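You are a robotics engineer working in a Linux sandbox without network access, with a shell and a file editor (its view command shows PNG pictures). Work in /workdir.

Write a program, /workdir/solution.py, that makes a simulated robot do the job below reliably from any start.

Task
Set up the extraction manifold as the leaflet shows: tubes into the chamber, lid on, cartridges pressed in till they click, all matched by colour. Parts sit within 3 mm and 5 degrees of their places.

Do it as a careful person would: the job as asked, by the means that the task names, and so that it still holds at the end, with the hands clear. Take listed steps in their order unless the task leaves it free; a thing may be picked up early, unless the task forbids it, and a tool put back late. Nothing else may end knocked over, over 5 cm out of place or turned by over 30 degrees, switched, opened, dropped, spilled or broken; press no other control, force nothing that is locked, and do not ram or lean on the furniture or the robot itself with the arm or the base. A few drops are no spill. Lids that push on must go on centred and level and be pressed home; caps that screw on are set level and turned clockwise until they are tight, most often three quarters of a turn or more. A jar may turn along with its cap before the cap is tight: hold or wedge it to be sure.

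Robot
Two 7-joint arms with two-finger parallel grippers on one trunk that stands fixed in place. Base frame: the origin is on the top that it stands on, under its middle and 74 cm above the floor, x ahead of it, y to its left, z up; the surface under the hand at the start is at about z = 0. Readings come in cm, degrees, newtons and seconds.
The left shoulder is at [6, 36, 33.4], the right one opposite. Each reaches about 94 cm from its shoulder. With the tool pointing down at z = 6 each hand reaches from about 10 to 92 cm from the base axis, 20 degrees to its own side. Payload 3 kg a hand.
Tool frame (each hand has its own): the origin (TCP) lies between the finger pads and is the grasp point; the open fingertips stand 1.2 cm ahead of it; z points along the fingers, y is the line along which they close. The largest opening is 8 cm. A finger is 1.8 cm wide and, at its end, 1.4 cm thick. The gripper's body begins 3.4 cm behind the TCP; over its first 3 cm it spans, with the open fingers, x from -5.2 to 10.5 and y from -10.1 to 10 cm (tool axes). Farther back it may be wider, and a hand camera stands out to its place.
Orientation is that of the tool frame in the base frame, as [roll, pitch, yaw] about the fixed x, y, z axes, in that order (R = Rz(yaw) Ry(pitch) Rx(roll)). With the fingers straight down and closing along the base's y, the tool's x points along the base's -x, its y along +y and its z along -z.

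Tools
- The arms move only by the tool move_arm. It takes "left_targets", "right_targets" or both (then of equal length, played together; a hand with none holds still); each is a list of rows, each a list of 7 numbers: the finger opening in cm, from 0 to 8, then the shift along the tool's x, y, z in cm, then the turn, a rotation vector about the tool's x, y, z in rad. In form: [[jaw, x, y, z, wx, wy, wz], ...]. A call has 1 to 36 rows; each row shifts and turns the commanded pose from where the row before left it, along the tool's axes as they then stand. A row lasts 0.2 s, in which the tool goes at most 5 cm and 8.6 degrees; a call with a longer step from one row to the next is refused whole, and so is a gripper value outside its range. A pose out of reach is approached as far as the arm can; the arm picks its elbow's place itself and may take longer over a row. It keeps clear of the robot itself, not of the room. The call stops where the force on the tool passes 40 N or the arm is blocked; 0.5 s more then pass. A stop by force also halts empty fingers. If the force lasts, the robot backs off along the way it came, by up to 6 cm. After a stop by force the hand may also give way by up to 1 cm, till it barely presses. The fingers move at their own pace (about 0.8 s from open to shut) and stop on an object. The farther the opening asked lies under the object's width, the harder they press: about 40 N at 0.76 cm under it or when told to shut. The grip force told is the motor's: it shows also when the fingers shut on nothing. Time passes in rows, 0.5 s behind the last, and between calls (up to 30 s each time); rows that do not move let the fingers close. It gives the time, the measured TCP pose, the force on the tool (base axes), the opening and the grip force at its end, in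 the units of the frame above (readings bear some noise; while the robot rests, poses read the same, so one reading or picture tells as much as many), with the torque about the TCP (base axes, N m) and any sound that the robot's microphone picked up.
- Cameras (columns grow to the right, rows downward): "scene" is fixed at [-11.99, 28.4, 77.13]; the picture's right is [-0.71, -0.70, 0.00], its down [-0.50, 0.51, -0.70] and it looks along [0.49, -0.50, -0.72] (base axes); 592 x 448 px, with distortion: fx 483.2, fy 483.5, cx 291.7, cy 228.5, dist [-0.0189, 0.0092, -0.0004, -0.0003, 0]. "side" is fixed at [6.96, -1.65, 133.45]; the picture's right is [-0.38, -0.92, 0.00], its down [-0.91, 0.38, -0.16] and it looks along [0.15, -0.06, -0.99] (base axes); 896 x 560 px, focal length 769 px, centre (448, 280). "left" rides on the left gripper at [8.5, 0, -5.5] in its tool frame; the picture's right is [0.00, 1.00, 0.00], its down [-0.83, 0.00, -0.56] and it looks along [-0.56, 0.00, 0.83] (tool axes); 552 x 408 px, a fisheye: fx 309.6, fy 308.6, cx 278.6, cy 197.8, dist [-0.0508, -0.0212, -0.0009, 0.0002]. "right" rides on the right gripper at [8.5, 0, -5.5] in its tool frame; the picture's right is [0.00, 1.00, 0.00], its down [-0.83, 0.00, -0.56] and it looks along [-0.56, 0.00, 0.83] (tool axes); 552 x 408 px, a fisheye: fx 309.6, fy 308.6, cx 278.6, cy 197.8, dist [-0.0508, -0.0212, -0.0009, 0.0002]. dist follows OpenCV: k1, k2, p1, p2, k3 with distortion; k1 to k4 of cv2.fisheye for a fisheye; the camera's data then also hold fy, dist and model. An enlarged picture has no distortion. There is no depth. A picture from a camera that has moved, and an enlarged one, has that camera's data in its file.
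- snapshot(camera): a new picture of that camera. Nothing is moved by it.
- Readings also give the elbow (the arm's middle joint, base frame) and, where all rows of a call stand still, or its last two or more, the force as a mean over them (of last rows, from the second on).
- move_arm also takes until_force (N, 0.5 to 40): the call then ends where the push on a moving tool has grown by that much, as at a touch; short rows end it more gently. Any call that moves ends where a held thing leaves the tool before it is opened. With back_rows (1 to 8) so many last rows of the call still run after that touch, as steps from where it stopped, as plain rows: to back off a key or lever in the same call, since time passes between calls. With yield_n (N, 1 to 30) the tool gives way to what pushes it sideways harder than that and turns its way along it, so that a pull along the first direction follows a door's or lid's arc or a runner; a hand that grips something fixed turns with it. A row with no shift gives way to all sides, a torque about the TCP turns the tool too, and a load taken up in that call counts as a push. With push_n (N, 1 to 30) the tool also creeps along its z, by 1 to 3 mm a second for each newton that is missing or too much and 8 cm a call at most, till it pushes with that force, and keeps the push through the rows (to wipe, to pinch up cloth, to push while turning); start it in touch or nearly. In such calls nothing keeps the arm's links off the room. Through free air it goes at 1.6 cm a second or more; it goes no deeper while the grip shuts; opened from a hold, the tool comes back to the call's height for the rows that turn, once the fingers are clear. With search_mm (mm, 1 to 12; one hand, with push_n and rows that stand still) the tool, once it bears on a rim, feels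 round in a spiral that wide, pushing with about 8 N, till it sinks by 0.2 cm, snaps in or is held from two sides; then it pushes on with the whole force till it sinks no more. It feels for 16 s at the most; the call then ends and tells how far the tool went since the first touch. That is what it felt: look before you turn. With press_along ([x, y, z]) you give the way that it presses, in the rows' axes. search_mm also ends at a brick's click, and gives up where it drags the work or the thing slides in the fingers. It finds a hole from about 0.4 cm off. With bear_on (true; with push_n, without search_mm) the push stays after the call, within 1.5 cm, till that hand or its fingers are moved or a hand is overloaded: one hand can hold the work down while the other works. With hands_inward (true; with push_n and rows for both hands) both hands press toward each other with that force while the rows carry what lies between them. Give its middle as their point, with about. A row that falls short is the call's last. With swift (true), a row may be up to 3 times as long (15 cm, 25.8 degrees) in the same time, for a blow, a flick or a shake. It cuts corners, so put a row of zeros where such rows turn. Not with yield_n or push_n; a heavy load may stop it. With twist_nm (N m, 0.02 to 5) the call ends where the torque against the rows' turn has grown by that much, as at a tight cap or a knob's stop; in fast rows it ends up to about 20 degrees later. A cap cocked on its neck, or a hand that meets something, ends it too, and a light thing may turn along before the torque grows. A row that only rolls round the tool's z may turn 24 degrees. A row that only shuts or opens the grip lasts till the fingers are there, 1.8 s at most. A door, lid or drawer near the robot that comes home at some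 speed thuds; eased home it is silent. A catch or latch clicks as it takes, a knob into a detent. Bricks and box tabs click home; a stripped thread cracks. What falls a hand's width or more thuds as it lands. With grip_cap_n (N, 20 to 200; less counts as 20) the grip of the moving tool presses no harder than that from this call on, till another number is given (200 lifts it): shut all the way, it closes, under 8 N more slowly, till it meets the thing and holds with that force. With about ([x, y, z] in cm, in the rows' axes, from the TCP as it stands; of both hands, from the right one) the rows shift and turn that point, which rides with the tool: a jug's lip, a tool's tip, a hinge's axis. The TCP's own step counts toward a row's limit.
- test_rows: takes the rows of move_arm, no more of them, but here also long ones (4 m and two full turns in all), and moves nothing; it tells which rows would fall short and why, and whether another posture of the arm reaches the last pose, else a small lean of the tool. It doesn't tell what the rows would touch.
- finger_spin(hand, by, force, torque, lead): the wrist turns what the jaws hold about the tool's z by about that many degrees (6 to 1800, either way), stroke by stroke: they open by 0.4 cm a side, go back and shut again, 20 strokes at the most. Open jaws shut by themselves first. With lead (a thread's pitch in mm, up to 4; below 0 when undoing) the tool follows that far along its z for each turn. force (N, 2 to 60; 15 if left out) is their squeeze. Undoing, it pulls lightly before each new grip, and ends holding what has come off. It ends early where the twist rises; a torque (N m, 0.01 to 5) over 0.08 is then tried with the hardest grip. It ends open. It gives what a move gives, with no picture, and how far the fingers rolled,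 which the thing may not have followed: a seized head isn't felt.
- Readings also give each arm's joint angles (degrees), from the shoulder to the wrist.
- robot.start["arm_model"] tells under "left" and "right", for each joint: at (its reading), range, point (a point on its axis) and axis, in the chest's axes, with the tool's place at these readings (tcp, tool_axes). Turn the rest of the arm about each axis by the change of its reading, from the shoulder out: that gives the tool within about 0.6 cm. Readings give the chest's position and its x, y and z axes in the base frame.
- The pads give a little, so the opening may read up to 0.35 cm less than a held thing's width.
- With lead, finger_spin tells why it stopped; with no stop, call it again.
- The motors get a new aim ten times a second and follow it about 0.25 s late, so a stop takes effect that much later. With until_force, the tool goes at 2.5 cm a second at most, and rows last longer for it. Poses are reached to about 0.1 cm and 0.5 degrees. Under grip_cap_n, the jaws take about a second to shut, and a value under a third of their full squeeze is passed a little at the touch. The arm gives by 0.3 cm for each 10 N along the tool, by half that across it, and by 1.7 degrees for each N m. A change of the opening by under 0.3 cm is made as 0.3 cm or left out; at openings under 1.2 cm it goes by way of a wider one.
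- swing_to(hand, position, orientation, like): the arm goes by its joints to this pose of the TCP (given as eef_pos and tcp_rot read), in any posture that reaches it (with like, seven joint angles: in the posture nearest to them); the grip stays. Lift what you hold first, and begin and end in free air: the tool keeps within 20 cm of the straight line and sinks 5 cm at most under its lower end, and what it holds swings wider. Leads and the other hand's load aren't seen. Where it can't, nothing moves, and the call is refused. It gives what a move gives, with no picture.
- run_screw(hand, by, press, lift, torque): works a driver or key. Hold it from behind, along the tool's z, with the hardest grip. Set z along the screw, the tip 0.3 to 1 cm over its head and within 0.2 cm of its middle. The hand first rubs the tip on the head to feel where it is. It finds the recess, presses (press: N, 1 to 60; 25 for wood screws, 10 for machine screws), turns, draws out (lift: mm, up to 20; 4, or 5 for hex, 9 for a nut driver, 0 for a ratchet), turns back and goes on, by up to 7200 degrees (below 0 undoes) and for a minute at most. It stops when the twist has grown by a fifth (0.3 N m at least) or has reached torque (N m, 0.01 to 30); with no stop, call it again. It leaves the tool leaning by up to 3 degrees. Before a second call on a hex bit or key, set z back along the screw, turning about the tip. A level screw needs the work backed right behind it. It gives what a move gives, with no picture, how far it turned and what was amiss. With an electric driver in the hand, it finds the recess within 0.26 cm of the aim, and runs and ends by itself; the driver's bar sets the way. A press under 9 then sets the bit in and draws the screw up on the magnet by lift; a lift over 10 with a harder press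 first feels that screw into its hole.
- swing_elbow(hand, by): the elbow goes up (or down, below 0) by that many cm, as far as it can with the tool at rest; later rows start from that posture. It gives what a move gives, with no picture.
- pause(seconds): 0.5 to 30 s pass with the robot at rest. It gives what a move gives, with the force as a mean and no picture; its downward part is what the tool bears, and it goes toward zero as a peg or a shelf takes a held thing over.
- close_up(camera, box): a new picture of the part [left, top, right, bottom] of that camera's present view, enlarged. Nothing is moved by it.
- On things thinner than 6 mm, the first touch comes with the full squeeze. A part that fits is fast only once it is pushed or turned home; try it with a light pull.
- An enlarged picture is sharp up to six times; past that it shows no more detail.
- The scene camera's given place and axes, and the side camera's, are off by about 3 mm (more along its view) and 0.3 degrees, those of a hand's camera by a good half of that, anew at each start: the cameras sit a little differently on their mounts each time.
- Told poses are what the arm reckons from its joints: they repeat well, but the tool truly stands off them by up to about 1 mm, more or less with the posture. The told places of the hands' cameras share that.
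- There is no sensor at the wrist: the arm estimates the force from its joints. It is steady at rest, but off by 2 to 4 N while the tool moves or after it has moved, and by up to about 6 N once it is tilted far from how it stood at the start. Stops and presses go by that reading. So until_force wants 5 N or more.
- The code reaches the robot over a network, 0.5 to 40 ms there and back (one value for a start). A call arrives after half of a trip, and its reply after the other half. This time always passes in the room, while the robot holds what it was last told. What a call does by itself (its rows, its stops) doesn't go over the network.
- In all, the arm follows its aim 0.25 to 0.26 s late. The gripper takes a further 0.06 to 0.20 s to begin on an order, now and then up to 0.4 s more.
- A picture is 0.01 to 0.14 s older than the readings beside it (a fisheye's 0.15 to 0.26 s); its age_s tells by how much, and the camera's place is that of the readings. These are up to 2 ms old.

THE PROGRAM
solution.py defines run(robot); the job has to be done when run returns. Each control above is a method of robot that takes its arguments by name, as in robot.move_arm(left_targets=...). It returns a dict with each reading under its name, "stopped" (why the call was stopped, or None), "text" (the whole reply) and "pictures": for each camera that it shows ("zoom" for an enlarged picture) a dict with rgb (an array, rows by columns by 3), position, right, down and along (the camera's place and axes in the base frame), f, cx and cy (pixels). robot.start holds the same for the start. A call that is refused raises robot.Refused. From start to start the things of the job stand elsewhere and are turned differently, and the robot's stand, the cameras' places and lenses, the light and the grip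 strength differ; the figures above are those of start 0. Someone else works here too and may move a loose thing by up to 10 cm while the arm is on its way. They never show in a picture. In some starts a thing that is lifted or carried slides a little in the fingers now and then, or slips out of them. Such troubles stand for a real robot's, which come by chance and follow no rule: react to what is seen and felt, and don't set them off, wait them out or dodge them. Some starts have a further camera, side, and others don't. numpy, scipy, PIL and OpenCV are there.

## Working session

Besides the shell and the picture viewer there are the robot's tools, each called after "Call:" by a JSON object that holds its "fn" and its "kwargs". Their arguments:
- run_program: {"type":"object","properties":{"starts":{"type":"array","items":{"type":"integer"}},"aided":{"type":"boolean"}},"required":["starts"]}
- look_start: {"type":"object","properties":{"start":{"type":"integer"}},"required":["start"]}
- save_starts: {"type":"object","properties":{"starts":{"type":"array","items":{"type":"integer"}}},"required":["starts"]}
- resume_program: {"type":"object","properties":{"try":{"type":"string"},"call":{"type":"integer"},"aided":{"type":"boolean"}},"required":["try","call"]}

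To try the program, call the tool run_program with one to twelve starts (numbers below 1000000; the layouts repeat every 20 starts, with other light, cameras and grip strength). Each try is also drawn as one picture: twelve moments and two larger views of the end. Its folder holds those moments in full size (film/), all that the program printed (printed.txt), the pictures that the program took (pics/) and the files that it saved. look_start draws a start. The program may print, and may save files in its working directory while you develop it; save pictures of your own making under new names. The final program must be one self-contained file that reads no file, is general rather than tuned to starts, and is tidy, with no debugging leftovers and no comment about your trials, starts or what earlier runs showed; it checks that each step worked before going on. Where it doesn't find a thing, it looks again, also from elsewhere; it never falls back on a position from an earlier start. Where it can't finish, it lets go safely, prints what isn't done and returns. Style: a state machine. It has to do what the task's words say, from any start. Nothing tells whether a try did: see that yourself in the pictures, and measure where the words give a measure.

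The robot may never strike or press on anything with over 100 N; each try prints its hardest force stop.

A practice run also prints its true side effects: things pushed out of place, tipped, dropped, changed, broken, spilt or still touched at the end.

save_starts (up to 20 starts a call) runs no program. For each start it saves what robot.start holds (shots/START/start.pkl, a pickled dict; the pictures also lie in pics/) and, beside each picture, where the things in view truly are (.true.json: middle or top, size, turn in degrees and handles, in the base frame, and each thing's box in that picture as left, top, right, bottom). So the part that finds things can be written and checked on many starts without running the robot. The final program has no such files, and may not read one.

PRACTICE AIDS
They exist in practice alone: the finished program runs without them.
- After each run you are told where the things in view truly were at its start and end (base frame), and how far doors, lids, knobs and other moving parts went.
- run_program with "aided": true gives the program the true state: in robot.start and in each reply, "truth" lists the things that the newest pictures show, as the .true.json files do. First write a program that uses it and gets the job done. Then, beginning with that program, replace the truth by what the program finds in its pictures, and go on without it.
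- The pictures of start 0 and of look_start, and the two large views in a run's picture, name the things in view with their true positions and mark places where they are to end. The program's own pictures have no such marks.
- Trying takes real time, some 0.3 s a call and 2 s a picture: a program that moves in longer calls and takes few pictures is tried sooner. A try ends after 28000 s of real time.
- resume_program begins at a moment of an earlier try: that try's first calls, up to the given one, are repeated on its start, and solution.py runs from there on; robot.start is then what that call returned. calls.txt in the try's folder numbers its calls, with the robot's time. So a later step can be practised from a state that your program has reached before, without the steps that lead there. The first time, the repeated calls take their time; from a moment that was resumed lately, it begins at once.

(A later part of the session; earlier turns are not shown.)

```bash
cd /workdir && cat src/f_search.py src/g_hands.py src/h_bench.py
```

```text
# --------------------------------------------------------------------------- finding things

def spots(pictures, colour, height, solids, radius=0.0):
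    """Places at this height where the pictures agree on a patch that no solid explains.

    With a radius, the patch is taken to be on the near side of an upright cylinder.
    """
    seen = []
    for picture in pictures:
        patches = picture.patches(colour)
        patches = patches[picture.shows(picture.on_level(patches, 0), solids)]
        points = picture.on_level(patches, height)
        seen.append(points + 0.8 * radius * unit((points - picture.eye) * [1, 1, 0]))
    points = np.vstack(seen)
    points = points[(np.abs(points[:, :2] - [32, 0]) < [28, 65]).all(1)]
    views, votes, pull = np.zeros(len(points)), np.zeros(len(points)), np.zeros_like(points)
    for picture, own in zip(pictures, seen):
        views += picture.shows(picture.on_level(picture.project(points), 0), solids)
        if len(own) and len(points):
            misses = own[np.linalg.norm(own - points[:, None], axis=2).argmin(1)] - points
            vote = np.maximum(0, 1 - (misses ** 2).sum(1) / 1.8)
            votes += vote
            pull += vote[:, None] * misses
    found = []
    for i in np.argsort(-votes):
        point = points[i] + pull[i] / votes[i]
        agreed = views[i] < 3 or votes[i] > 1.4
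        if agreed and all(np.linalg.norm(point - other) > 0.6 for other in found):
            found.append(point)
    return found


def row_guesses(pictures, foot, height, solids):
    """Poses for a thing at height 'foot' that bears the four colours in a row."""
    found = {colour: spots(pictures, colour, foot + height, solids) for colour in COLOURS}
    for a, b in itertools.combinations(COLOURS, 2):
        for p, q in itertools.product(found[a], found[b]):
            axis = unit(p - q)
            if abs(np.linalg.norm(p - q) - (PLACES[a] - PLACES[b])) < 0.7:
                x, y, _ = (p + q - axis * (PLACES[a] + PLACES[b])) / 2
                yield flat(x, y, foot, np.degrees(np.arctan2(axis[1], axis[0])))


def rod_guesses(pictures, rod, solids):
    """Poses for a tube or cartridge that stands in its holder or lies."""
    band = np.mean(rod.BAND)
    for point in spots(pictures, rod.colour, rod.STORED + band, solids, rod.RADIUS):
        yield shift(*point[:2], rod.STORED)
    for height in (1.0, 1.9):
        for point in spots(pictures, rod.colour, height, solids):
            lying = [flat(*point, yaw) @ turn('y', 90) @ shift(0, 0, -band)
                     for yaw in range(0, 180, 15)]
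            pose = max(lying, key=lambda pose: contrast(rod, pose, pictures))
            yield pose
            yield from rod.mistakable(pose)


def best_fit(thing, guesses, pictures, solids, taken=(), tries=24):
    """Fits the most promising guesses; gives the best pose, or None where none agrees."""
    tried, fits = [], []

    def attempt(guess):
        guess, slack = thing.settle(guess)
        pose, share, hits = fit(thing, guess, pictures, slack, solids)
        if share > 0.6 * thing.SHARE and gap(guess, pose)[0] > 0.25:
            pose, share, hits = fit(thing, pose, pictures, slack, solids)
        good = (thing.agrees(pose, share, hits, pictures)
                and clearance(apply(pose, thing.MIDDLE), taken) > 0)
        fits.append((good, share ** 2 * hits, pose))

    for guess in sorted(guesses, key=lambda pose: -contrast(thing, pose, pictures)):
        gaps = [gap(guess, other) for other in tried]
        if len(tried) < tries and all(d > 0.6 or a > 4 for d, a in gaps):
            tried.append(guess)
            attempt(guess)
    for _, _, pose in sorted(fits, key=lambda found: found[:2])[-3:]:
        for other in thing.mistakable(pose):
            attempt(other)
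    good, _, pose = max(fits, key=lambda found: found[:2], default=(False, 0, None))
    return pose if good else None


def board_guesses(pictures, board, taken):
    """Poses at which the pictures show a slate-blue border of the board's size."""
    cell, corner = 0.4, np.array([0.0, -70.0])
    grid = np.stack(np.meshgrid(np.arange(160), np.arange(350), indexing='ij'), -1) * cell + corner
    points = np.dstack([grid, np.full(grid.shape[:2], board.TOP)])
    votes, views = np.zeros((2, *grid.shape[:2]), np.float32)
    for picture in pictures:
        shown = picture.shows(points.reshape(-1, 3)).reshape(votes.shape)
        red, green, blue = cv2.split(picture.colour_at(points))
        bluish = np.clip((blue - red - 3) / (0.12 * blue + 1), 0, 1)
        votes += shown * bluish * (abs(red + blue - 2 * green) < 15)
        views += shown
    slate = votes / np.maximum(views, 1.5)
    for solid in taken:
        slate[solid.distance(points) < 0.5] = 0
    patch = (np.indices((71, 71, 1)).transpose(1, 2, 3, 0)[:, :, 0] - [35, 35, 0]) * cell
    for yaw in range(0, 180, 5):
        beyond = (np.abs(apply(turn('z', -yaw), patch)[..., :2]) - board.HALF).max(-1)
        border = np.where(np.abs(beyond) < 1.2, -np.sign(beyond), 0).astype(np.float32)
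        match = cv2.filter2D(slate, -1, border / (border > 0).sum())
        peaks = (match == cv2.dilate(match, np.ones((31, 31)))) & (match > 0.15)
        yield from (flat(x, y, 0, yaw) for x, y in grid[peaks])


def landmarks(pictures):
    """Points above the bench that two pictures both show, from the texture round them."""
    sift, matcher = cv2.SIFT_create(1500), cv2.BFMatcher(crossCheck=True)
    marked = [(p, *sift.detectAndCompute(np.uint8(np.clip(p.rgb.mean(2), 0, 255)), None))
              for p in pictures]
    found = [np.zeros((0, 3))]
    for (a, keys_a, looks_a), (b, keys_b, looks_b) in itertools.combinations(marked, 2):
        if keys_a and keys_b and np.linalg.norm(b.eye - a.eye) > 3:
            pairs = matcher.match(looks_a, looks_b)
            u = a.rays(np.array([keys_a[m.queryIdx].pt for m in pairs]))
            v = b.rays(np.array([keys_b[m.trainIdx].pt for m in pairs]))
            normal = np.cross(u, v)
            depth = (np.cross(b.eye - a.eye, v) * normal).sum(1) / ((normal ** 2).sum(1) + 1e-9)
            points = a.eye + depth[:, None] * u
            meet = np.abs(unit(normal) @ (b.eye - a.eye)) < 0.15
            found.append(points[meet & (points[:, 2] > 1) & (points[:, 2] < 27)])
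    return np.vstack(found)


def find_leaflet(leaflet, pictures):
    """Finds the leaflet as the leaning plane that holds the most landmarks."""
    points = landmarks(pictures)
    points = points[(points[:, 0] > 25) & (points[:, 0] < 80)]
    most = 15
    for yaw in range(-50, 51) if len(points) else ():
        local = apply(turn('z', -yaw), points)
        foot = local[:, 0] - local[:, 2] * np.tan(np.radians(leaflet.LEAN))
        near = np.abs(foot[:, None] - foot) < 0.3
        on_it = near[near.sum(1).argmax()]
        if on_it.sum() > most:
            most = on_it.sum()
            leaflet.pose = turn('z', yaw) @ shift(np.median(foot[on_it]), 0, 0)
            leaflet.span(*np.percentile(local[on_it, 1], [1, 99]))
    return most > 15


# --------------------------------------------------------------------------- the hands

class Trouble(Exception):
    """A step did not go as it should."""


class Arm:
    """One arm with its gripper and camera, and the part that it carries."""

    def __init__(self, robot, hand, readings):
        self.robot, self.hand, self.readings = robot, hand, readings
        self.kinematics = Kinematics(robot.start, hand)
        self.side = self.kinematics.side
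        self.lens = robot.start['pictures'][hand]
        camera = shift(*self.lens['position'])
        camera[:3, :3] = np.transpose([self.lens[axis] for axis in ('right', 'down', 'along')])
        self.mount = inv(self.pose) @ camera
        self.gains = None
        self.opening, self.gripped = 8.0, 0.0
        self.part = self.held = None
        self.parked = self.still = self.calibrated = False

    @property
    def pose(self):
        pose = shift(*self.readings[self.hand + '_eef_pos'])
        angles = self.readings[self.hand + '_tcp_rot']
        pose[:3, :3] = Rotation.from_euler('xyz', angles, degrees=True).as_matrix()
        return pose

    @property
    def joints(self):
        return np.array(self.readings[self.hand + '_joint angles'])

    @property
    def width(self):
        return self.readings[self.hand + '_grip_width']

    def body(self):
        return placed(PALM + finger_solids(self.width), self.pose)

    def skin(self):
        """Points all over the hand and its part, in the tool's frame."""
        skin = hand_skin(self.width)
        return skin if self.part is None else np.vstack([skin, apply(self.held, self.part.skin)])

    def call(self, control, **arguments):
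        try:
            reply = getattr(self.robot, control)(**arguments)
        except self.robot.Refused as refusal:
            raise Trouble(f'the {self.hand} arm refused a move: {refusal}')
        self.readings.update(reply)
        self.still = control == 'pause'
        if self.part is not None:
            part = self.part
            part.pose = self.pose @ self.held
            if self.width < self.gripped - 0.7:
                self.part = part.pose = None
                raise Trouble(f'the {part.name} slipped out of the fingers')
        return reply

    def follow(self, poses, pace=4.0, **limits):
        """Goes through the poses by 'pace' cm a row; gives the last reply."""
        rows, at = [], self.pose
        for goal in poses:
            distance, angle = gap(at, goal)
            count = int(np.ceil(max(distance / pace, angle / 8, 1)))
            stops = [blend(at, goal, i / count) for i in range(count + 1)]
            rows += [[self.opening, *step_between(a, b).tolist()] for a, b in zip(stops, stops[1:])]
            at = goal
        self.parked = False
        for first in range(0, len(rows), 36):
            reply = self.call('move_arm', **{self.hand + '_targets': rows[first:first + 36]},
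                              **limits)
            if reply['stopped']:
                break
        return reply

    def swing(self, pose, posture):
        angles = Rotation.from_matrix(pose[:3, :3]).as_euler('xyz', degrees=True)
        self.call('swing_to', hand=self.hand, position=pose[:3, 3].tolist(),
                  orientation=angles.tolist(), like=posture.tolist())

    def is_at(self, pose, within=0.4):
        distance, angle = gap(self.pose, pose)
        return distance < within and angle < 3

    def creep(self, *poses):
        """Goes slowly through poses near things, and backs off from any touch."""
        start = self.pose
        if self.follow(poses, 0.5, until_force=9)['stopped'] and not self.is_at(poses[-1], 0.25):
            gone = gap(start, self.pose)[0]
            self.follow([blend(self.pose, start, min(1.0, 1.5 / (gone + 0.01)))], 1.0)
            raise Trouble(f'the {self.hand} hand touched something on its way')
        if not self.is_at(poses[-1]):
            raise Trouble(f'the {self.hand} hand fell short')

    def press(self, depth, force, pace):
        """Goes straight down until the push has grown by the force; gives the reply."""
        return self.follow([raised(self.pose, -depth)], pace, until_force=force)

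    def set_fingers(self, opening):
        self.opening = opening
        self.follow([self.pose])

    def grasp(self, part, width):
        """Shuts the fingers, which have to stop at the part's width."""
        opening = self.opening
        self.set_fingers(0.0)
        if abs(self.width - width) > 0.35:
            self.set_fingers(opening)
            raise Trouble(f'the fingers missed the {part.name}')
        self.part, self.held, self.gripped = part, inv(self.pose) @ part.pose, self.width

    def release(self, opening):
        self.part = None
        self.set_fingers(opening)

    def window(self, points, margin):
        """The box in the fisheye picture that holds the points with a margin in cm."""
        local = apply(inv(self.pose @ self.mount), np.atleast_2d(points))
        off_axis = np.hypot(local[:, :1], local[:, 1:2]) + 1e-9
        angle = np.arctan2(off_axis, local[:, 2:])
        angle *= 1 + self.lens['dist'][0] * angle ** 2 + self.lens['dist'][1] * angle ** 4
        pixels = [self.lens['cx'], self.lens['cy']] + self.lens['f'] * angle * local[:, :2] / off_axis
        border = self.lens['f'] * margin / np.linalg.norm(local, axis=1, keepdims=True)
        low = np.clip((pixels - border).min(0), [70, 0], [420, 320])
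        high = np.clip((pixels + border).max(0), low + 60, [484, 384])
        return [int(v) for v in (*low, *high)]

    def zoom(self, window):
        if not self.still:
            self.call('pause', seconds=0.5)
        return self.robot.close_up(camera=self.hand, box=window)['pictures']['zoom']

    def develop(self, data, tool):
        return Picture(data, tool @ self.mount, self.gains, placed(finger_solids(self.width), tool))

    def look(self, points, margin=1.0):
        data = self.zoom(self.window(points, margin))
        return self.develop(data, self.pose)

    def calibrate(self):
        """Finds how the camera sits on its mount, from the sight of the open finger pads."""
        windows = [self.window(apply(self.pose, [0, y, 0.2]), 1.7) for y in (-4.4, 4.4)]
        pictures = [Picture(self.zoom(window), np.eye(4), 1) for window in windows]
        pose, share, _ = fit(Pads(self.mount), np.eye(4), pictures, [0.18] * 6)
        if share > 0.8:
            self.mount, self.calibrated = self.mount @ inv(pose), True

    def refit(self, picture):
        """Measures how the part sits in the fingers, where it may have slid."""
        part = self.part
        for reach in (0.4, 0.9):
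            guess = self.pose @ part.centred(self.held)
            pose, share, hits = fit(part, guess, [picture], np.multiply(part.PLAY, reach / 0.4),
                                    reach=reach)
            if part.agrees(pose, share, hits, [picture]):
                part.pose, self.held = pose, inv(self.pose) @ pose
                return
        raise Trouble(f'the {part.name} is not seen in the fingers')


# --------------------------------------------------------------------------- the bench

FIXTURES = [box((-20, 120), (-100, 100), (-10, 0)), box((-5, 8), (-5, 5), (0, 70)),
            cylinder(9.5, 0, 40, 6, 36), cylinder(9.5, 0, 40, 6, -36)]


class Bench:
    """What is known of the things on the bench."""

    def __init__(self):
        self.chamber, self.lid = Chamber('chamber'), Lid('lid')
        self.leaflet = Leaflet('leaflet')
        self.tubes = [Tube(f'{colour} tube', colour) for colour in COLOURS]
        self.cartridges = [Cartridge(f'{colour} cartridge', colour) for colour in COLOURS]
        self.tray, self.holder = Tray('tray'), Holder('tube holder')
        self.parts = [*self.tubes, self.lid, *self.cartridges]
        self.things = [self.chamber, self.leaflet, self.tray, self.holder, *self.parts]
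        self.placed, self.done = set(), set()

    def due(self):
        """The parts of the first step that is not finished."""
        for step in (self.tubes, [self.lid], self.cartridges):
            if left := [part for part in step if part not in self.done]:
                return left
        return []

    def base(self):
        """What shows where the manifold stands."""
        return self.lid if self.lid in self.done else self.chamber

    def seat(self, part):
        """Where a part belongs."""
        if part is self.lid:
            return self.chamber.pose @ shift(0, 0, part.SEAT)
        base = self.lid if part in self.cartridges else self.chamber
        return base.pose @ shift(PLACES[part.colour], 0, part.SEAT)

    def misfit(self, part):
        """How far a part's middle is from its place, and by how much it leans."""
        seat = self.seat(part)
        offset = apply(part.pose, part.MIDDLE) - apply(seat, part.MIDDLE)
        return np.linalg.norm(offset), tilt_between(part.pose, seat)

    def in_place(self, part, within):
        distance, tilt = self.misfit(part)
        return distance < within and tilt < 6

    def obstacles(self, *but):
        return FIXTURES + [s for thing in self.things if thing not in but for s in thing.body()]

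    def occluders(self, thing):
        return [s for other in self.things if other.opaque and other is not thing
                for s in other.body()]

    def deck(self):
        """The height of the tallest loose thing, wherever it may stand by now."""
        if self.placed & set(self.cartridges):
            return Lid.SEAT + Cartridge.SEAT
        return Lid.SEAT + Lid.PORT if self.lid in self.placed else Chamber.RIM

    def guesses(self, thing, pictures):
        screen = self.leaflet.body()
        if thing is self.chamber:
            heights = thing.RACK, Tube.SEAT + Tube.MIDDLE[2]
            return [pose for z in heights for pose in row_guesses(pictures, 0, z, screen)]
        if thing is self.lid:
            levels = [(z, 3.3) for z in (0, Board.TOP, 2.0, thing.SEAT, thing.SEAT + 0.6)]
            if thing in self.done:
                levels = [(thing.SEAT, 3.3), (thing.SEAT, Cartridge.SEAT + Cartridge.MIDDLE[2])]
            return [pose for level in levels for pose in row_guesses(pictures, *level, screen)]
        if isinstance(thing, Board):
            return board_guesses(pictures, thing, self.tray.body() if thing is self.holder else [])
        return rod_guesses(pictures, thing, screen + self.look_alikes(thing))

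    def look_alikes(self, rod):
        """The solids of other things that bear the colour of this tube or cartridge."""
        twin = self.cartridges[COLOURS.index(rod.colour)]
        likes = [(self.lid, cylinder(1.0, 2.3, 3.9, PLACES[rod.colour])),
                 (self.chamber, box((-9.3, 9.3), (-4.3, 4.3), (0, Chamber.RIM))),
                 (twin, cylinder(1.1, -4, -0.8))]
        return [solid.moved(thing.pose) for thing, solid in likes
                if thing is not rod and thing.pose is not None]

    def locate(self, thing, pictures, afresh=False):
        """Finds a thing where it was last, or afresh anywhere in the pictures."""
        guesses = [] if thing.pose is None else [thing.pose]
        if afresh:
            guesses += self.guesses(thing, pictures)
        taken = self.look_alikes(thing) if afresh and isinstance(thing, Rod) else []
        pose = best_fit(thing, guesses, pictures, self.occluders(thing), taken)
        if pose is None and taken and thing in self.due() and self.base().pose is not None:
            holes = [self.base().pose @ shift(x, 0, thing.SEAT + 0.2) for x in PLACES.values()]
            pose = best_fit(thing, holes, pictures, self.occluders(thing))
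        if pose is not None:
            self.put(thing, pose)
        return pose is not None

    def put(self, thing, pose):
        """Notes a thing's pose; what is already assembled goes with it."""
        thing.pose = pose
        if thing is self.lid and pose[2, 3] > thing.SEAT - 0.5:
            if thing in self.done or self.chamber.pose is None:
                self.chamber.pose = flat(*pose[:2, 3], 0, yaw_of(pose))
        if thing in (self.chamber, self.lid):
            for part in self.done - {self.lid}:
                part.pose = self.seat(part)

    def read(self, pictures, held=None):
        """Finds everything afresh; what the pictures do not show is forgotten."""
        find_leaflet(self.leaflet, pictures)
        loose = [part for part in (self.lid, *self.cartridges, *self.tubes)
                 if part not in self.done and part is not held]
        for thing in (self.tray, self.holder, *loose):
            thing.pose = None
        for thing in (self.base(), *loose, self.tray, self.holder):
            if not self.locate(thing, pictures, afresh=True):
                thing.pose = None
```

```bash
cd /workdir && cat src/i_plans.py src/j_pilot.py
```

```text
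# --------------------------------------------------------------------------- planning

LEANS = (0, 10, -10, 20, -20, 30, -30, -40)
RUN_UP, HEADROOM, STAND_OFF = 2.5, 2.0, 6.0
REGRIP_COST = 7.0

Pick = collections.namedtuple('Pick', 'arm part grip opening width regrip')


def cheapest(options, surcharge=lambda option: 0):
    """The cheapest of the (cost, option) pairs, once the options' surcharges are added."""
    best = np.inf, None
    for cost, option in sorted(options, key=lambda pair: pair[0]):
        if cost >= best[0]:
            break
        cost += surcharge(option)
        if cost < best[0]:
            best = cost, option
    return best


def crowding(skins, poses, solids):
    """A cost that grows as the skins, at these poses, come near to the solids."""
    rooms = {}
    for skin, pose in itertools.product(skins, poses):
        points = apply(pose, skin)
        for solid in near(solids, points, 1.0):
            rooms[solid] = min(rooms.get(solid, 1.0), solid.distance(points).min())
            if rooms[solid] < 0.05:
                return np.inf
    return sum(0.4 / room - 0.4 for room in rooms.values())


def leaning(lean):
    return (lean / 16) ** 2


def from_the_top(grip):
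    return grip[2, 2] < -0.7


def lying_grips(rod):
    """Cost, grip, opening and width of the ways to take a lying rod from above."""
    above = np.degrees(np.arctan2(-rod.pose[2, 1], -rod.pose[2, 0]))
    for roll, side, back in itertools.product((0, 10, -10, 20, -20), (1, -1), (0.5, 0.65, 0.8)):
        spun = turn('z', above + roll + 90 - 90 * side)
        cost = leaning(roll) + 20 * (back - 0.5) ** 2
        for depth, tilt, opening in itertools.product(
                (1.2, 1.8, 2.4, 3.0, 3.7, 4.2, 4.8, 5.4, 5.9), (75, 90, 105), (2.8, 2.3)):
            grip = drawn_back(spun @ pointing_down((0, 0, -depth), 0, side * tilt), back)
            more = leaning(tilt - 90) / 2 + min(1.0, (depth - 4.6) ** 2 / 2) + 2 * (2.8 - opening)
            yield cost + more, grip, opening, rod.WIDTH
        endways = spun @ pointing_down((0, 0, -rod.LENGTH / 2), 0, side * 90) @ turn('z', 90)
        yield cost + 3, drawn_back(endways, back), 8.0, rod.LENGTH


class Planner:
    """Chooses which hand takes a part and how, and how it is handed over and put in."""

    def __init__(self, bench, arms):
        self.bench, self.arms = bench, arms
        self.shunned = []

    def shun(self, arm, tool):
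        """Notes a pose that went badly, so that others are preferred."""
        self.shunned.append((arm, tool))

    def other(self, arm):
        return self.arms[1 - self.arms.index(arm)]

    def aloft(self, pose, skin):
        """The pose raised so far that the skin passes over all loose things."""
        lowest = apply(pose, skin)[:, 2].min()
        return raised(pose, max(0.0, self.bench.deck() + HEADROOM - lowest))

    def strain(self, arm, tool, lift):
        """How awkward it is to reach a pose from that far above."""
        strain = arm.kinematics.solve(tool)[1]
        if strain < np.inf:
            strain = max(strain, arm.kinematics.solve(raised(tool, lift))[1])
        return strain + sum(3.0 for other, pose in self.shunned if other is arm
                            and np.hypot(*(pose - tool)[:2, 3]) < 2 and gap(pose, tool)[1] < 12)

    def taking(self, pick, obstacles):
        """The cost of bringing the hand to a part, shutting it and lifting."""
        tool = pick.part.pose @ pick.grip
        start = drawn_back(tool, RUN_UP)
        way_in = [tool, drawn_back(tool, RUN_UP / 2), *(raised(start, z) for z in (0, 3, 7))]
        cost = crowding([finger_skin(pick.opening), PALM_SKIN], way_in, obstacles)
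        if cost < np.inf:
            cost += crowding([finger_skin(pick.width)], [tool, raised(tool, 2)], obstacles) / 3
        if cost < np.inf:
            cost += self.strain(pick.arm, tool, self.bench.deck() + HEADROOM + 7 - tool[2, 3])
        return cost

    def placing(self, arm, part, held):
        """The cost of putting a held part in, and the best spin of it about its own axis."""
        seat = self.bench.seat(part)
        obstacles, occluders = self.bench.obstacles(part), self.bench.occluders(part)
        lift = self.bench.deck() + HEADROOM - apply(seat, part.skin)[:, 2].min()
        watched = apply(seat, [(x, y, z) for x in (-1, 1) for y in (-1, 1) for z in (-6, -4)])

        def surcharge(spin):
            tool = seat @ turn('z', spin) @ inv(held)
            cost = crowding([finger_skin(part.OPEN_TO_LEAVE), PALM_SKIN],
                            [raised(tool, z) for z in (0, 1, 3)], obstacles)
            if isinstance(part, Cartridge):
                eye = (raised(tool, 1.5) @ arm.mount)[:3, 3]
                cost += 3 * np.any([s.hides(eye, watched) for s in occluders], axis=0).mean()
            return cost + self.strain(arm, tool, lift) if cost < np.inf else cost

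        return cheapest([(0.0, spin) for spin in part.SPINS], surcharge)

    def direct(self, arm, part):
        """The best way for one hand to take a part from the top and put it in."""
        best, obstacles = (np.inf, None), self.bench.obstacles(part)
        for lean in LEANS:
            for grip in part.top_grips(lean) if leaning(lean) < best[0] else ():
                cost = leaning(lean) + 0.3 * arm.parked + self.placing(arm, part, inv(grip))[0]
                picks = [(cost + more, Pick(arm, part, turn('z', spin) @ grip, opening, part.WIDTH,
                                            False))
                         for more, opening in ((0, part.OPEN_TO_TAKE), (5, part.OPEN_TO_LEAVE))
                         for spin in part.SPINS]
                picks = [pair for pair in picks if pair[0] < best[0]]
                best = cheapest([best, cheapest(picks, lambda pick: self.taking(pick, obstacles))])
        return best

    def receiving(self, arm, rod):
        """The cost and the grip with which a hand best takes a rod over and puts it in."""
        options = [(leaning(lean), grip) for lean in LEANS for grip in rod.top_grips(lean)]
        return cheapest(options, lambda grip: self.placing(arm, rod, inv(grip))[0])

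    def meeting(self, giver, rod, held, grip):
        """The cost of handing a rod over, and the giver's and the taker's poses for it."""
        taker = self.other(giver)
        giving_hand = PALM + finger_solids(rod.WIDTH)
        offsets = [held @ turn('z', spin) @ grip for spin in range(0, 360, 30)]
        offsets = [(crowding([finger_skin(rod.OPEN_TO_TAKE), finger_skin(rod.WIDTH), PALM_SKIN],
                             [offset, drawn_back(offset, RUN_UP)], giving_hand), offset)
                   for offset in offsets]
        if min(cost for cost, _ in offsets) == np.inf:
            return np.inf, None
        height, side = self.bench.deck() + HEADROOM + 7, np.sign(held[0, 2])
        options = []
        for x, y, yaw, slant in itertools.product((27, 35), (-9, 0, 9), (-30, 0, 30), (30, 45, 60)):
            giving = pointing_down((x, y, height), yaw + 90 * side * giver.side, -side * slant)
            options.append((self.openness(giver, giving), giving))
        meetings = []
        for cost, giving in sorted(options, key=lambda pair: pair[0])[:8]:
            cost, taking = cheapest([(cost + more, giving @ offset) for more, offset in offsets],
                                    lambda pose: self.openness(taker, pose))
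            meetings.append((cost, (giving, taking)))
        return cheapest(meetings)

    def openness(self, arm, tool):
        """The strain of working at a pose in free air; endless where things are near."""
        poses = tool, drawn_back(tool, STAND_OFF)
        strain = max(arm.kinematics.solve(pose)[1] for pose in poses)
        points = np.vstack([apply(pose, PALM_SKIN) for pose in poses])
        clear = strain < np.inf and clearance(points, self.bench.obstacles()) > HEADROOM
        return strain if clear else np.inf

    def lying(self, rod):
        """The best way to take a lying rod: to hand it over, or else to regrip it elsewhere."""
        obstacles = near(self.bench.obstacles(rod), rod.pose[None, :3, 3], 22)
        receiving = {arm: self.receiving(self.other(arm), rod) for arm in self.arms}

        @functools.cache
        def onward(arm, depth, tilt):
            cost, grip = receiving[arm]
            held = inv(drawn_back(pointing_down((0, 0, -depth), 0, tilt), 0.6))
            return cost + self.meeting(arm, rod, held, grip)[0] if cost < np.inf else cost

        def surcharge(pick):
            cost = self.taking(pick, obstacles)
            if cost == np.inf or pick.regrip:
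                return cost
            mouth = inv(pick.grip)[:3, 2]
            tilt = np.degrees(np.arctan2(-mouth[0], -mouth[2]))
            return cost + onward(pick.arm, round(-pick.grip[2, 3] * 2) / 2, round(tilt))

        options = []
        for (cost, grip, opening, width), arm in itertools.product(lying_grips(rod), self.arms):
            options.append((cost + REGRIP_COST, Pick(arm, rod, grip, opening, width, True)))
            if width == rod.WIDTH and grip[2, 3] < -3.3:
                options.append((cost, Pick(arm, rod, grip, opening, width, False)))
        return cheapest(options, surcharge)

    def pick(self, part):
        """The cost of the best way to fetch a part, and that way."""
        if part.pose[2, 2] > 0.8:
            return cheapest([self.direct(arm, part) for arm in self.arms])
        return self.lying(part) if isinstance(part, Rod) else (np.inf, None)

    def viewpoint(self, part):
        """A hand and a pose from which a part's seat is seen well, across the row."""
        seat, skin = self.bench.seat(part), hand_skin(8.0)
        options = []
        for arm, side, off in itertools.product(self.arms, (90, -90), (0, 20, -20, 40, -40)):
            pose = self.aloft(pointing_down(seat[:3, 3], yaw_of(seat) + side + off), skin)
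            cost = leaning(off / 2) + 3 * arm.parked + gap(arm.pose, pose)[1] / 120
            cost += crowding([skin], [pose], self.bench.leaflet.body())
            options.append((cost + arm.kinematics.solve(pose)[1], (arm, pose)))
        return cheapest(options)[1]

    def clear_spot(self, arm):
        """A tool pose at which the held part touches the bench, with room to take it anew."""
        attitude, skin = np.eye(4), arm.skin()
        if from_the_top(inv(arm.held)):
            attitude[:3, :3] = arm.held[:3, :3].T
        else:
            attitude[:3, :3] = Rotation.align_vectors(
                [[1, 0, 0], UP], [arm.held[:3, 2], -UP], [1000, 1])[0].as_matrix()
            anew = pointing_down(apply(attitude @ arm.held, [0, 0, -4.6]) + 0.6 * UP)
            skin = np.vstack([skin, apply(inv(attitude) @ anew, hand_skin(arm.part.OPEN_TO_TAKE))])
        height = -apply(attitude, arm.skin())[:, 2].min()
        obstacles = self.bench.obstacles(arm.part)[1:]
        places = np.array(list(itertools.product(range(18, 43, 2), range(-42, 43, 2))))
        order = np.argsort(np.linalg.norm(places - arm.pose[:2, 3], axis=1) + abs(places[:, 1]) / 2)
        for room in (2.0, 1.0):
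            for x, y in places[order]:
                if clearance(np.array([x, y, 0.5]), obstacles, 5) < room + 1.5:
                    continue
                for tool in (flat(x, y, height, yaw) @ attitude for yaw in range(0, 360, 30)):
                    if (clearance(apply(tool, skin), obstacles) > room
                            and self.strain(arm, tool, self.bench.deck() + HEADROOM) < 2):
                        return tool
        return None


# --------------------------------------------------------------------------- travelling

SURVEY_WINDOW = [130, 0, 426, 290]
SURVEY_ROUNDS = [(34, 90), (24, 65), (41, 110)]


class Pilot:
    """Takes the hands from place to place, over the things on the bench."""

    def __init__(self, bench, planner):
        self.bench, self.planner = bench, planner

    def rise(self, arm):
        above = self.planner.aloft(arm.pose, arm.skin())
        if not arm.is_at(above, 0.5):
            arm.follow([above], 1.5)

    def sweep(self, arm, goal, posture):
        """Follows the straight line between two postures, raised wherever it is too low."""
        skin, change = arm.skin(), posture - arm.joints
        tall = self.bench.leaflet.body() + self.planner.other(arm).body()
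        distance, angle = gap(arm.pose, goal)
        count = int(np.abs(change).max() / 6) + 2 if distance > 13 or angle > 20 else 2
        path = []
        for pose in arm.kinematics.chain(arm.joints + np.linspace(0 * change, change, count))[0][1:-1]:
            pose = self.planner.aloft(pose, skin)
            lifts = (z for z in range(25) if clearance(apply(raised(pose, z), skin), tall) > 1)
            path.append(raised(pose, next(lifts, 0)))
        if arm.follow(path + [goal], 4.0 if arm.part is None else 3.0)['stopped']:
            raise Trouble(f'the {arm.hand} arm was stopped on its way')

    def park(self, arm):
        if not arm.parked:
            self.rise(arm)
            rest = arm.kinematics.chain(RESTING)[0]
            self.sweep(arm, rest, RESTING)
            if np.abs(arm.joints - RESTING).max() > 30 and arm.pose[2, 3] > 45:
                arm.swing(rest, RESTING)
            arm.parked = True

    def travel(self, arm, goal, opening=None, alone=True):
        """Takes a hand to a pose in free air, with the other out of the way unless it is needed."""
        if alone:
            self.park(self.planner.other(arm))
        self.rise(arm)
        if opening is not None and arm.part is None:
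            arm.opening = opening
        posture = arm.kinematics.solve(goal, arm.joints)[0]
        if posture is not None:
            self.sweep(arm, goal, posture)
            if not arm.is_at(goal) and alone:
                high = raised(goal, 10)
                arm.follow([raised(arm.pose, 10)])
                arm.swing(high, posture)
                arm.follow([goal])
        if not arm.is_at(goal):
            self.planner.shun(arm, goal)
            raise Trouble(f'the {arm.hand} hand does not get where it is needed')

    def two_views(self, arm, hover, points, margin=1.0):
        """Pictures of the points from both sides of a pose."""
        pictures, skin = [], hand_skin(8.0)
        for side in (1, -1):
            steps = [self.planner.aloft(hover @ shift(0, side * y, -2), skin) for y in (5, 3, 1)]
            free = (pose for pose in steps if arm.kinematics.solve(pose)[1] < 4
                    and clearance(apply(pose, skin), self.bench.leaflet.body()) > 1)
            self.travel(arm, next(free, hover), 8.0)
            pictures.append(arm.look(points, margin))
        return pictures

    def overview(self, arm, x, yaw):
        """Pictures of the bench from a row of places across it."""
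        shots = []
        for y in (46, 26, 6, -14):
            pose = pointing_down((x, arm.side * y, 38), -arm.side * yaw)
            if arm.kinematics.solve(pose)[1] < 3:
                self.travel(arm, pose, 8.0)
                if not arm.calibrated and arm.part is None:
                    arm.calibrate()
                shots.append((arm.zoom(SURVEY_WINDOW), arm.pose))
        if arm.gains is None:
            pixels = np.vstack([data['rgb'].reshape(-1, 3)[::7] for data, _ in shots])
            arm.gains = 140 / np.median(pixels, 0)
        pictures = [arm.develop(*shot) for shot in shots]
        for picture, (_, tool) in zip(pictures, shots if arm.part is not None else ()):
            picture.blockers += placed(arm.part.solids, tool @ arm.held)
        return pictures
```

```bash
cd /workdir && cat src/k_job.py; cat dev/hooks.py
```

```text
# --------------------------------------------------------------------------- the job

State = enum.Enum('State', 'PREPARE SURVEY CHOOSE INSPECT FETCH SET_DOWN HAND_OVER ALIGN INSERT '
                           'CHECK RECOVER GIVE_UP FINISH END')
SETBACKS_A_PART, SETBACKS_IN_ALL = 7, 24


class Job:
    """The state machine. Each state is a method that gives the next state or raises Trouble."""

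    def __init__(self, robot):
        readings = dict(robot.start)
        self.arms = [Arm(robot, hand, readings) for hand in ('right', 'left')]
        self.bench = Bench()
        self.planner = Planner(self.bench, self.arms)
        self.pilot = Pilot(self.bench, self.planner)
        self.arm = self.part = self.pick = self.spin = None
        self.pictures = []
        self.rounds = itertools.cycle(SURVEY_ROUNDS)
        self.setbacks, self.misses = collections.Counter(), collections.Counter()

    def run(self):
        state = State.PREPARE
        while state is not State.END:
            try:
                state = getattr(self, state.name.lower())()
            except Trouble as trouble:
                print(f'{state.name.lower()}: {trouble}')
                state = self.after_trouble(state)
        left = [part.name for part in self.bench.parts if part not in self.bench.done]
        print('Not done: ' + ', '.join(left) + '.' if left else 'The manifold is set up.')

    def after_trouble(self, state):
        if state in (State.GIVE_UP, State.FINISH):
            return State(state.value + 1)
        self.setbacks[self.part] += 1
        spent = sum(self.setbacks.values()) > SETBACKS_IN_ALL
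        return State.GIVE_UP if spent or self.setbacks[self.part] > SETBACKS_A_PART else State.RECOVER

    @property
    def loaded(self):
        return next((arm for arm in self.arms if arm.part is not None), None)

    def prepare(self):
        """Both hands go up and out of the way."""
        for arm in self.arms:
            arm.follow([raised(arm.pose, max(0.0, 48 - arm.pose[2, 3]))])
        for arm in sorted(self.arms, key=lambda arm: -arm.side * arm.pose[1, 3]):
            self.pilot.park(arm)
        return State.SURVEY

    def survey(self):
        """Looks over the whole bench, and again from elsewhere while something is missing."""
        bench, loaded, pictures = self.bench, self.loaded, []
        for _ in SURVEY_ROUNDS:
            view = next(self.rounds)
            for arm in [loaded] if loaded else sorted(self.arms, key=lambda arm: arm.parked):
                pictures += self.pilot.overview(arm, *view)
            bench.read(pictures, loaded and loaded.part)
            wanted = [bench.base()] if loaded else [bench.base(), bench.leaflet, *bench.due()]
            if all(thing.pose is not None for thing in wanted):
                break
        if bench.base().pose is None:
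            raise Trouble('the chamber is not found')
        return State.CHOOSE

    def choose(self):
        """Goes on with what is held, or plans the easiest part of the step that is due."""
        if self.loaded:
            self.arm = self.loaded
            if from_the_top(inv(self.arm.held)):
                return State.ALIGN
            return State.SET_DOWN if self.pick.regrip else State.HAND_OVER
        due = self.bench.due()
        if not due:
            return State.FINISH
        found = [part for part in due if part.pose is not None]
        for part in found:
            if isinstance(part, Tube) and self.bench.in_place(part, 0.6):
                self.part = part
                return State.CHECK
        for group in ([part for part in found if part.pose[2, 2] > 0.8], found):
            self.pick = cheapest([self.planner.pick(part) for part in group])[1]
            if self.pick is not None:
                self.arm, self.part = self.pick.arm, self.pick.part
                return State.INSPECT
        self.part = due[0]
        raise Trouble(f'the {found[0].name} cannot be reached' if found
                      else f'the {due[0].name} is not found')

    def confirm(self, thing, pictures, within):
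        """Measures a thing anew; it has to be about where it was."""
        before = apply(thing.pose, thing.MIDDLE)
        if (not self.bench.locate(thing, pictures)
                or np.linalg.norm(apply(thing.pose, thing.MIDDLE) - before) > within):
            raise Trouble(f'the {thing.name} is not where it was')

    def inspect(self):
        """Measures the part from close by, and for a lying one also what lies round it."""
        bench, part = self.bench, self.part
        lying = not from_the_top(self.pick.grip)
        hover = self.planner.aloft(drawn_back(part.pose @ self.pick.grip, RUN_UP), hand_skin(8.0))
        self.pictures = self.pilot.two_views(self.arm, hover, apply(part.pose, part.skin),
                                             4.0 if lying else 1.5)
        self.confirm(part, self.pictures, 1.0)
        if lying:
            for thing in (bench.tray, *bench.due()):
                if thing is not part and thing.pose is not None:
                    bench.locate(thing, self.pictures)
            self.pick = self.planner.pick(part)[1]
            if self.pick is None:
                raise Trouble(f'the {part.name} cannot be reached')
            self.arm = self.pick.arm
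        return State.FETCH

    def fetch(self):
        """Comes down on the part, looks once more, takes it and lifts it."""
        arm, part, grip, opening, width, _ = self.pick
        start = raised(drawn_back(part.pose @ grip, RUN_UP), 1.0)
        self.pilot.travel(arm, self.planner.aloft(start, hand_skin(opening)), opening)
        arm.creep(start)
        picture = arm.look(apply(part.pose, part.skin))
        self.confirm(part, [picture], 0.6)
        self.confirm(part, self.pictures + [picture], 0.6)
        tool = part.pose @ grip
        try:
            arm.creep(drawn_back(tool, RUN_UP), tool)
            arm.grasp(part, width)
        except Trouble:
            self.planner.shun(arm, tool)
            raise
        if isinstance(part, Cartridge) and self.bench.in_place(part, 1.0):
            return State.INSERT
        arm.follow([raised(arm.pose, 3.0)], 0.6)
        self.pilot.rise(arm)
        return State.CHOOSE

    def set_down(self):
        """Lays what is held on a clear part of the bench."""
        arm = self.loaded
        tool = self.planner.clear_spot(arm)
        if tool is None:
            raise Trouble(f'there is no room to put the {arm.part.name} down')
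        self.pilot.travel(arm, self.planner.aloft(tool, arm.skin()))
        arm.creep(raised(tool, 1.2))
        arm.press(1.8, 5, 0.1)
        arm.release(min(8.0, arm.width + 1.4))
        arm.creep(raised(arm.pose, 3.0))
        self.misses[self.part] += 1
        if self.misses[self.part] > 4:
            raise Trouble(f'no good grip on the {self.part.name} is found')
        return State.CHOOSE

    def hand_over(self):
        """The other hand takes the rod from the top, as it has to be held to go in."""
        giver, taker, rod = self.arm, self.planner.other(self.arm), self.part
        grip = self.planner.receiving(taker, rod)[1]
        poses = None if grip is None else self.planner.meeting(giver, rod, giver.held, grip)[1]
        if poses is None or self.setbacks[rod] % 3 == 2:
            return State.SET_DOWN
        giving, taking = poses
        grip = inv(giving @ giver.held) @ taking
        self.pilot.travel(giver, giving)
        self.pilot.travel(taker, drawn_back(taking, STAND_OFF), rod.OPEN_TO_TAKE, alone=False)
        pictures = []
        for arm, other, back in ((giver, taker, None), (taker, giver, None), (taker, giver, 3.2)):
            if back is not None:
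                self.measure_offered(rod, pictures, rod.PLAY)
                taker.creep(drawn_back(rod.pose @ grip, back))
            pictures.append(arm.look(apply(rod.pose, rod.skin)))
            pictures[-1].blockers += other.body()
        self.measure_offered(rod, pictures[1:], (0.15, 0.15, 0.15, 1, 1, 1))
        taker.creep(drawn_back(rod.pose @ grip, RUN_UP), rod.pose @ grip)
        taker.grasp(rod, rod.WIDTH)
        giver.release(rod.OPEN_TO_TAKE)
        giver.follow([drawn_back(giver.pose, STAND_OFF)], 1.0)
        return State.CHOOSE

    def measure_offered(self, rod, pictures, slack):
        pose, share, hits = fit(rod, rod.pose, pictures, np.maximum(slack, 0.15), reach=0.7)
        if not rod.agrees(pose, share, hits, pictures):
            raise Trouble(f'the {rod.name} is not seen in the other hand')
        rod.pose = pose

    def aim(self, height):
        """The tool's pose that holds the part this high over its seat."""
        seat = self.bench.seat(self.part)
        return raised(seat @ turn('z', self.spin) @ inv(self.arm.held), height)

    def sight(self, within):
        """Measures the held part and the manifold in one picture."""
        arm, part, base = self.arm, self.part, self.bench.base()
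        picture = arm.look(np.vstack([apply(thing.pose, thing.skin) for thing in (part, base)]))
        arm.refit(picture)
        self.confirm(base, [picture], within)

    def align(self):
        """Carries the part to the manifold and lines it up just over its seat."""
        arm, part = self.arm, self.part
        self.spin = self.planner.placing(arm, part, arm.held)[1]
        if self.spin is None:
            return State.SET_DOWN
        self.pilot.travel(arm, self.planner.aloft(self.aim(part.VANTAGE), arm.skin()))
        self.sight(1.0)
        arm.creep(self.aim(arm.part.pose[2, 3] - self.bench.seat(part)[2, 3]), self.aim(part.POISE))
        for _ in range(3):
            if part is self.bench.lid:
                arm.refit(arm.look(apply(part.pose, part.skin)))
            else:
                self.sight(0.4)
            foot = apply(inv(self.bench.seat(part)) @ part.pose, part.FOOT)
            if np.hypot(*foot[:2]) < part.TOLERANCE and self.bench.misfit(part)[1] < 1.2:
                break
            arm.creep(self.aim(part.POISE + 0.3), self.aim(part.POISE))
        return State.INSERT

    def height(self):
        return self.part.pose[2, 3] - self.bench.seat(self.part)[2, 3]

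    def insert(self):
        """Feels the part into its seat, presses it home, lets go and draws the hand off."""
        arm, part = self.arm, self.part
        seated = self.press_cartridge() if isinstance(part, Cartridge) else self.lower_part()
        if not seated:
            arm.follow([raised(arm.pose, 1.0)], 0.5)
            self.misses[part] += 1
            if self.misses[part] % 3 == 0:
                raise Trouble(f'the {part.name} does not go in')
            return State.ALIGN
        arm.release(part.OPEN_TO_LEAVE)
        self.bench.placed.add(part)
        arm.creep(raised(arm.pose, 3.5))
        return State.CHECK

    def lower_part(self):
        """Lowers a tube or the lid until it bears; the lid is then pressed down."""
        arm = self.arm
        if not arm.press(self.height() + 0.7, 6, 0.2)['stopped'] or self.height() > 0.4:
            return False
        if self.part is self.bench.lid:
            arm.press(1.2, 22, 0.07)
        return self.height() < (0.22 if self.part is self.bench.lid else 0.4)

    def press_cartridge(self):
        """Finds the port with the tip and presses till it clicks; False where the tip stays out."""
        arm, part = self.arm, self.part
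        replies = [arm.press(self.height() + 0.3, 6, 0.07)]
        if self.height() > part.ENTERED:
            down = inv(arm.pose)[:3, :3] @ -UP
            replies.append(arm.follow([arm.pose] * 3, push_n=20, search_mm=3.5,
                                      press_along=down.tolist()))
            if self.height() > part.ENTERED:
                return False
        for force in (27, 34):
            replies.append(arm.press(self.height() + 1.5, force, 0.07))
            if any('snap' in str(reply.get('heard')) for reply in replies):
                break
        return True

    def check(self):
        """Looks whether the part sits in its place now that the hand has let go."""
        bench, part, base = self.bench, self.part, self.bench.base()
        view = self.planner.viewpoint(part)
        if view is None:
            raise Trouble(f'the {part.name} cannot be looked at')
        points = np.vstack([apply(thing.pose, thing.skin) for thing in (part, base)])
        pictures = self.pilot.two_views(*view, points)
        if part is not bench.lid:
            self.confirm(base, pictures, 1.0)
        part.pose, share, hits = fit(part, bench.seat(part), pictures, (0.3, 0.3, 0.3, 3, 3, 1),
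                                     bench.occluders(part))
        if not (part.agrees(part.pose, 1.2 * share, hits, pictures) and bench.in_place(part, 0.35)):
            raise Trouble(f'the {part.name} does not sit in its place')
        bench.done.add(part)
        bench.put(part, part.pose if part is bench.lid else bench.seat(part))
        return State.CHOOSE

    def recover(self):
        """Draws the hands clear, so that the bench can be looked over again."""
        for arm in sorted(self.arms, key=lambda arm: arm.part is not None):
            if not arm.parked:
                if arm.part is None:
                    arm.follow([drawn_back(arm.pose, 3.5)], 1.0)
                self.pilot.park(arm)
        return State.SURVEY

    def give_up(self):
        self.recover()
        if self.loaded:
            self.set_down()
        return State.FINISH

    def finish(self):
        for arm in self.arms:
            if arm.part is None:
                self.pilot.park(arm)
        return State.END


def run(robot):
    Job(robot).run()


# ---- DEV HOOKS
import pickle, time, os
np.set_printoptions(precision=2, suppress=True, linewidth=200)
_LOG = open('log.txt', 'w'); _T0 = time.time(); _D = dict(n=0, job=None, truth={}, calls=0)
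def _log(*a): print(*a, file=_LOG, flush=True)
def _pp(T): return f"[{T[0,3]:.2f} {T[1,3]:.2f} {T[2,3]:.2f}|z {T[0,2]:.3f} {T[1,2]:.3f} {T[2,2]:.2f}|yaw {yaw_of(T):.1f}]"
_TN = {Tube: ('collection tube', (0, 0, -3.75)), Cartridge: ('extraction cartridge', (0, 0, -3.65)), Lid: ('manifold lid', (0, 0, 1.8)), Chamber: ('manifold chamber', (1.75, 0, 4.8))}
def _truth(thing, pose):
    if type(thing) not in _TN: return ''
    name, m = _TN[type(thing)]; c = apply(pose, m); v = _D['truth'].get(name)
    if not v: return ''
    x = min(v, key=lambda x: np.linalg.norm(c - x['centre']))
    return f"ERR {c - x['centre']} tilt {tilt_between(pose, np.eye(4)):.1f}/{x['tilt']}"
_call = Arm.call
def _hcall(self, control, **k):
    f = getattr(self.robot, control)
    class P:
        Refused = self.robot.Refused
    def g(**k):
        r = f(**k); _D['calls'] += 1
        if control != 'pause':
            rows = k.get(self.hand + '_targets', [])
            _log(f"   #{_D['calls']} t{r['clock']:.0f} {self.hand[0]} {control if control!='move_arm' else ''} n{len(rows)}", {a: b for a, b in k.items() if 'targets' not in a} or '', np.array(r[self.hand + '_eef_pos']), 'F', r[self.hand + '_ft_force'], 'w', r[self.hand + '_grip_width'], 'q' + str([round(v) for v in r[self.hand + '_joint angles']]).replace(' ', '') if len(rows) > 7 and len(k) == 1 or not rows else '', (r['stopped'] or '')[:110], r.get('heard') or '')
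        return r
    robot = self.robot; self.robot = P(); setattr(self.robot, control, g)
    try: return _call(self, control, **k)
    finally: self.robot = robot
Arm.call = _hcall
def _hzoom(self, window):
    if not self.still: self.call('pause', seconds=0.5)
    r = self.robot.close_up(camera=self.hand, box=window); _D['calls'] += 1
    if r.get('truth'):
        _D['truth'] = {}
        for x in r['truth']: _D['truth'].setdefault(x['name'], []).append(x)
    z = dict(r['pictures']['zoom']); z['n'] = _D['calls']; z['truth'] = r.get('truth')
    return z
Arm.zoom = _hzoom
_pinit = Picture.__init__
def _hpinit(self, data, *a, **k):
    _pinit(self, data, *a, **k); self.n = data['n']; self.data = data; self.gains = a[1]
Picture.__init__ = _hpinit
def _save(p):
    if not os.path.exists(f'p{p.n}.pkl'):
        pickle.dump(dict(jpg=cv2.imencode('.jpg', p.data['rgb'], [cv2.IMWRITE_JPEG_QUALITY, 97, cv2.IMWRITE_JPEG_SAMPLING_FACTOR, cv2.IMWRITE_JPEG_SAMPLING_FACTOR_444])[1], data={a: p.data[a] for a in ('f', 'cx', 'cy', 'truth')}, pose=p.pose, gains=p.gains, blockers=[(s.pose, s.half, s.radius) for s in p.blockers]), open(f'p{p.n}.pkl', 'wb'))
_fit = fit; _FITS = []
def fit(thing, guess, pictures, slack, solids=(), reach=0.5):
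    r = _fit(thing, guess, pictures, slack, solids, reach)
    for p in pictures: _save(p)
    if not _D.get('quiet'):
        name = getattr(thing, 'name', 'pads'); d = gap(guess, r[0])
        _log(f"  fit{len(_FITS)} {name} p{[p.n for p in pictures]} share {r[1]:.2f} hits {r[2]:.0f} moved {d[0]:.2f}/{d[1]:.1f}", _pp(r[0]), _truth(thing, r[0]))
        _FITS.append(dict(name=name, guess=guess, pics=[p.n for p in pictures], slack=slack, solids=[(s.pose, s.half, s.radius) for s in solids], reach=reach, result=r, state=_D.get('state'), tool={a.hand: a.pose for a in _D['job'].arms}))
        pickle.dump(_FITS, open('fits.pkl', 'wb'))
    return r
_read = Bench.read
def _hread(self, pictures, *a):
    _D['quiet'] = True; t = time.time(); _read(self, pictures, *a); _D['quiet'] = False
    _log(f'  read {[p.n for p in pictures]} {time.time()-t:.0f}s')
    for th in self.things: _log('    ', th.name, None if th.pose is None else _pp(th.pose))
Bench.read = _hread
def _wrap(name):
    f = getattr(Job, name)
    def g(self):
        _D['job'] = self; _D['state'] = name
        _log(f"== {name.upper()} {getattr(self.part, 'name', '')} #{_D['calls']} real {time.time()-_T0:.0f}")
        try: r = f(self)
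        except Trouble as e: _log('!! TROUBLE', name, e); raise
        if r in (State.INSPECT, State.FETCH):
            k = self.pick; m = inv(k.grip)[:3, 2]
            _log(f"  pick {k.part.name} {k.arm.hand} tilt {np.degrees(np.arctan2(-m[0], -m[2])):.0f} depth {-k.grip[2,3]:.1f} open {k.opening} regrip {k.regrip}", _pp(k.part.pose @ k.grip))
        return r
    setattr(Job, name, g)
for _s in list(State)[:-1]: _wrap(_s.name.lower())
_sweep = Pilot.sweep
def _hsweep(self, arm, goal, posture):
    _sweep(self, arm, goal, posture); d = gap(arm.pose, goal)
    if np.abs(arm.joints - posture).max() > 20 or d[0] > 0.4 or d[1] > 3: _log('  POSTURE want', posture.round(), 'got', arm.joints.round(), _pp(goal), f'off {d[0]:.1f}/{d[1]:.0f}')
Pilot.sweep = _hsweep
_height = Job.height
def _hheight(self):
    h = _height(self); _log(f'  height {h:.2f}'); return h
Job.height = _hheight
```

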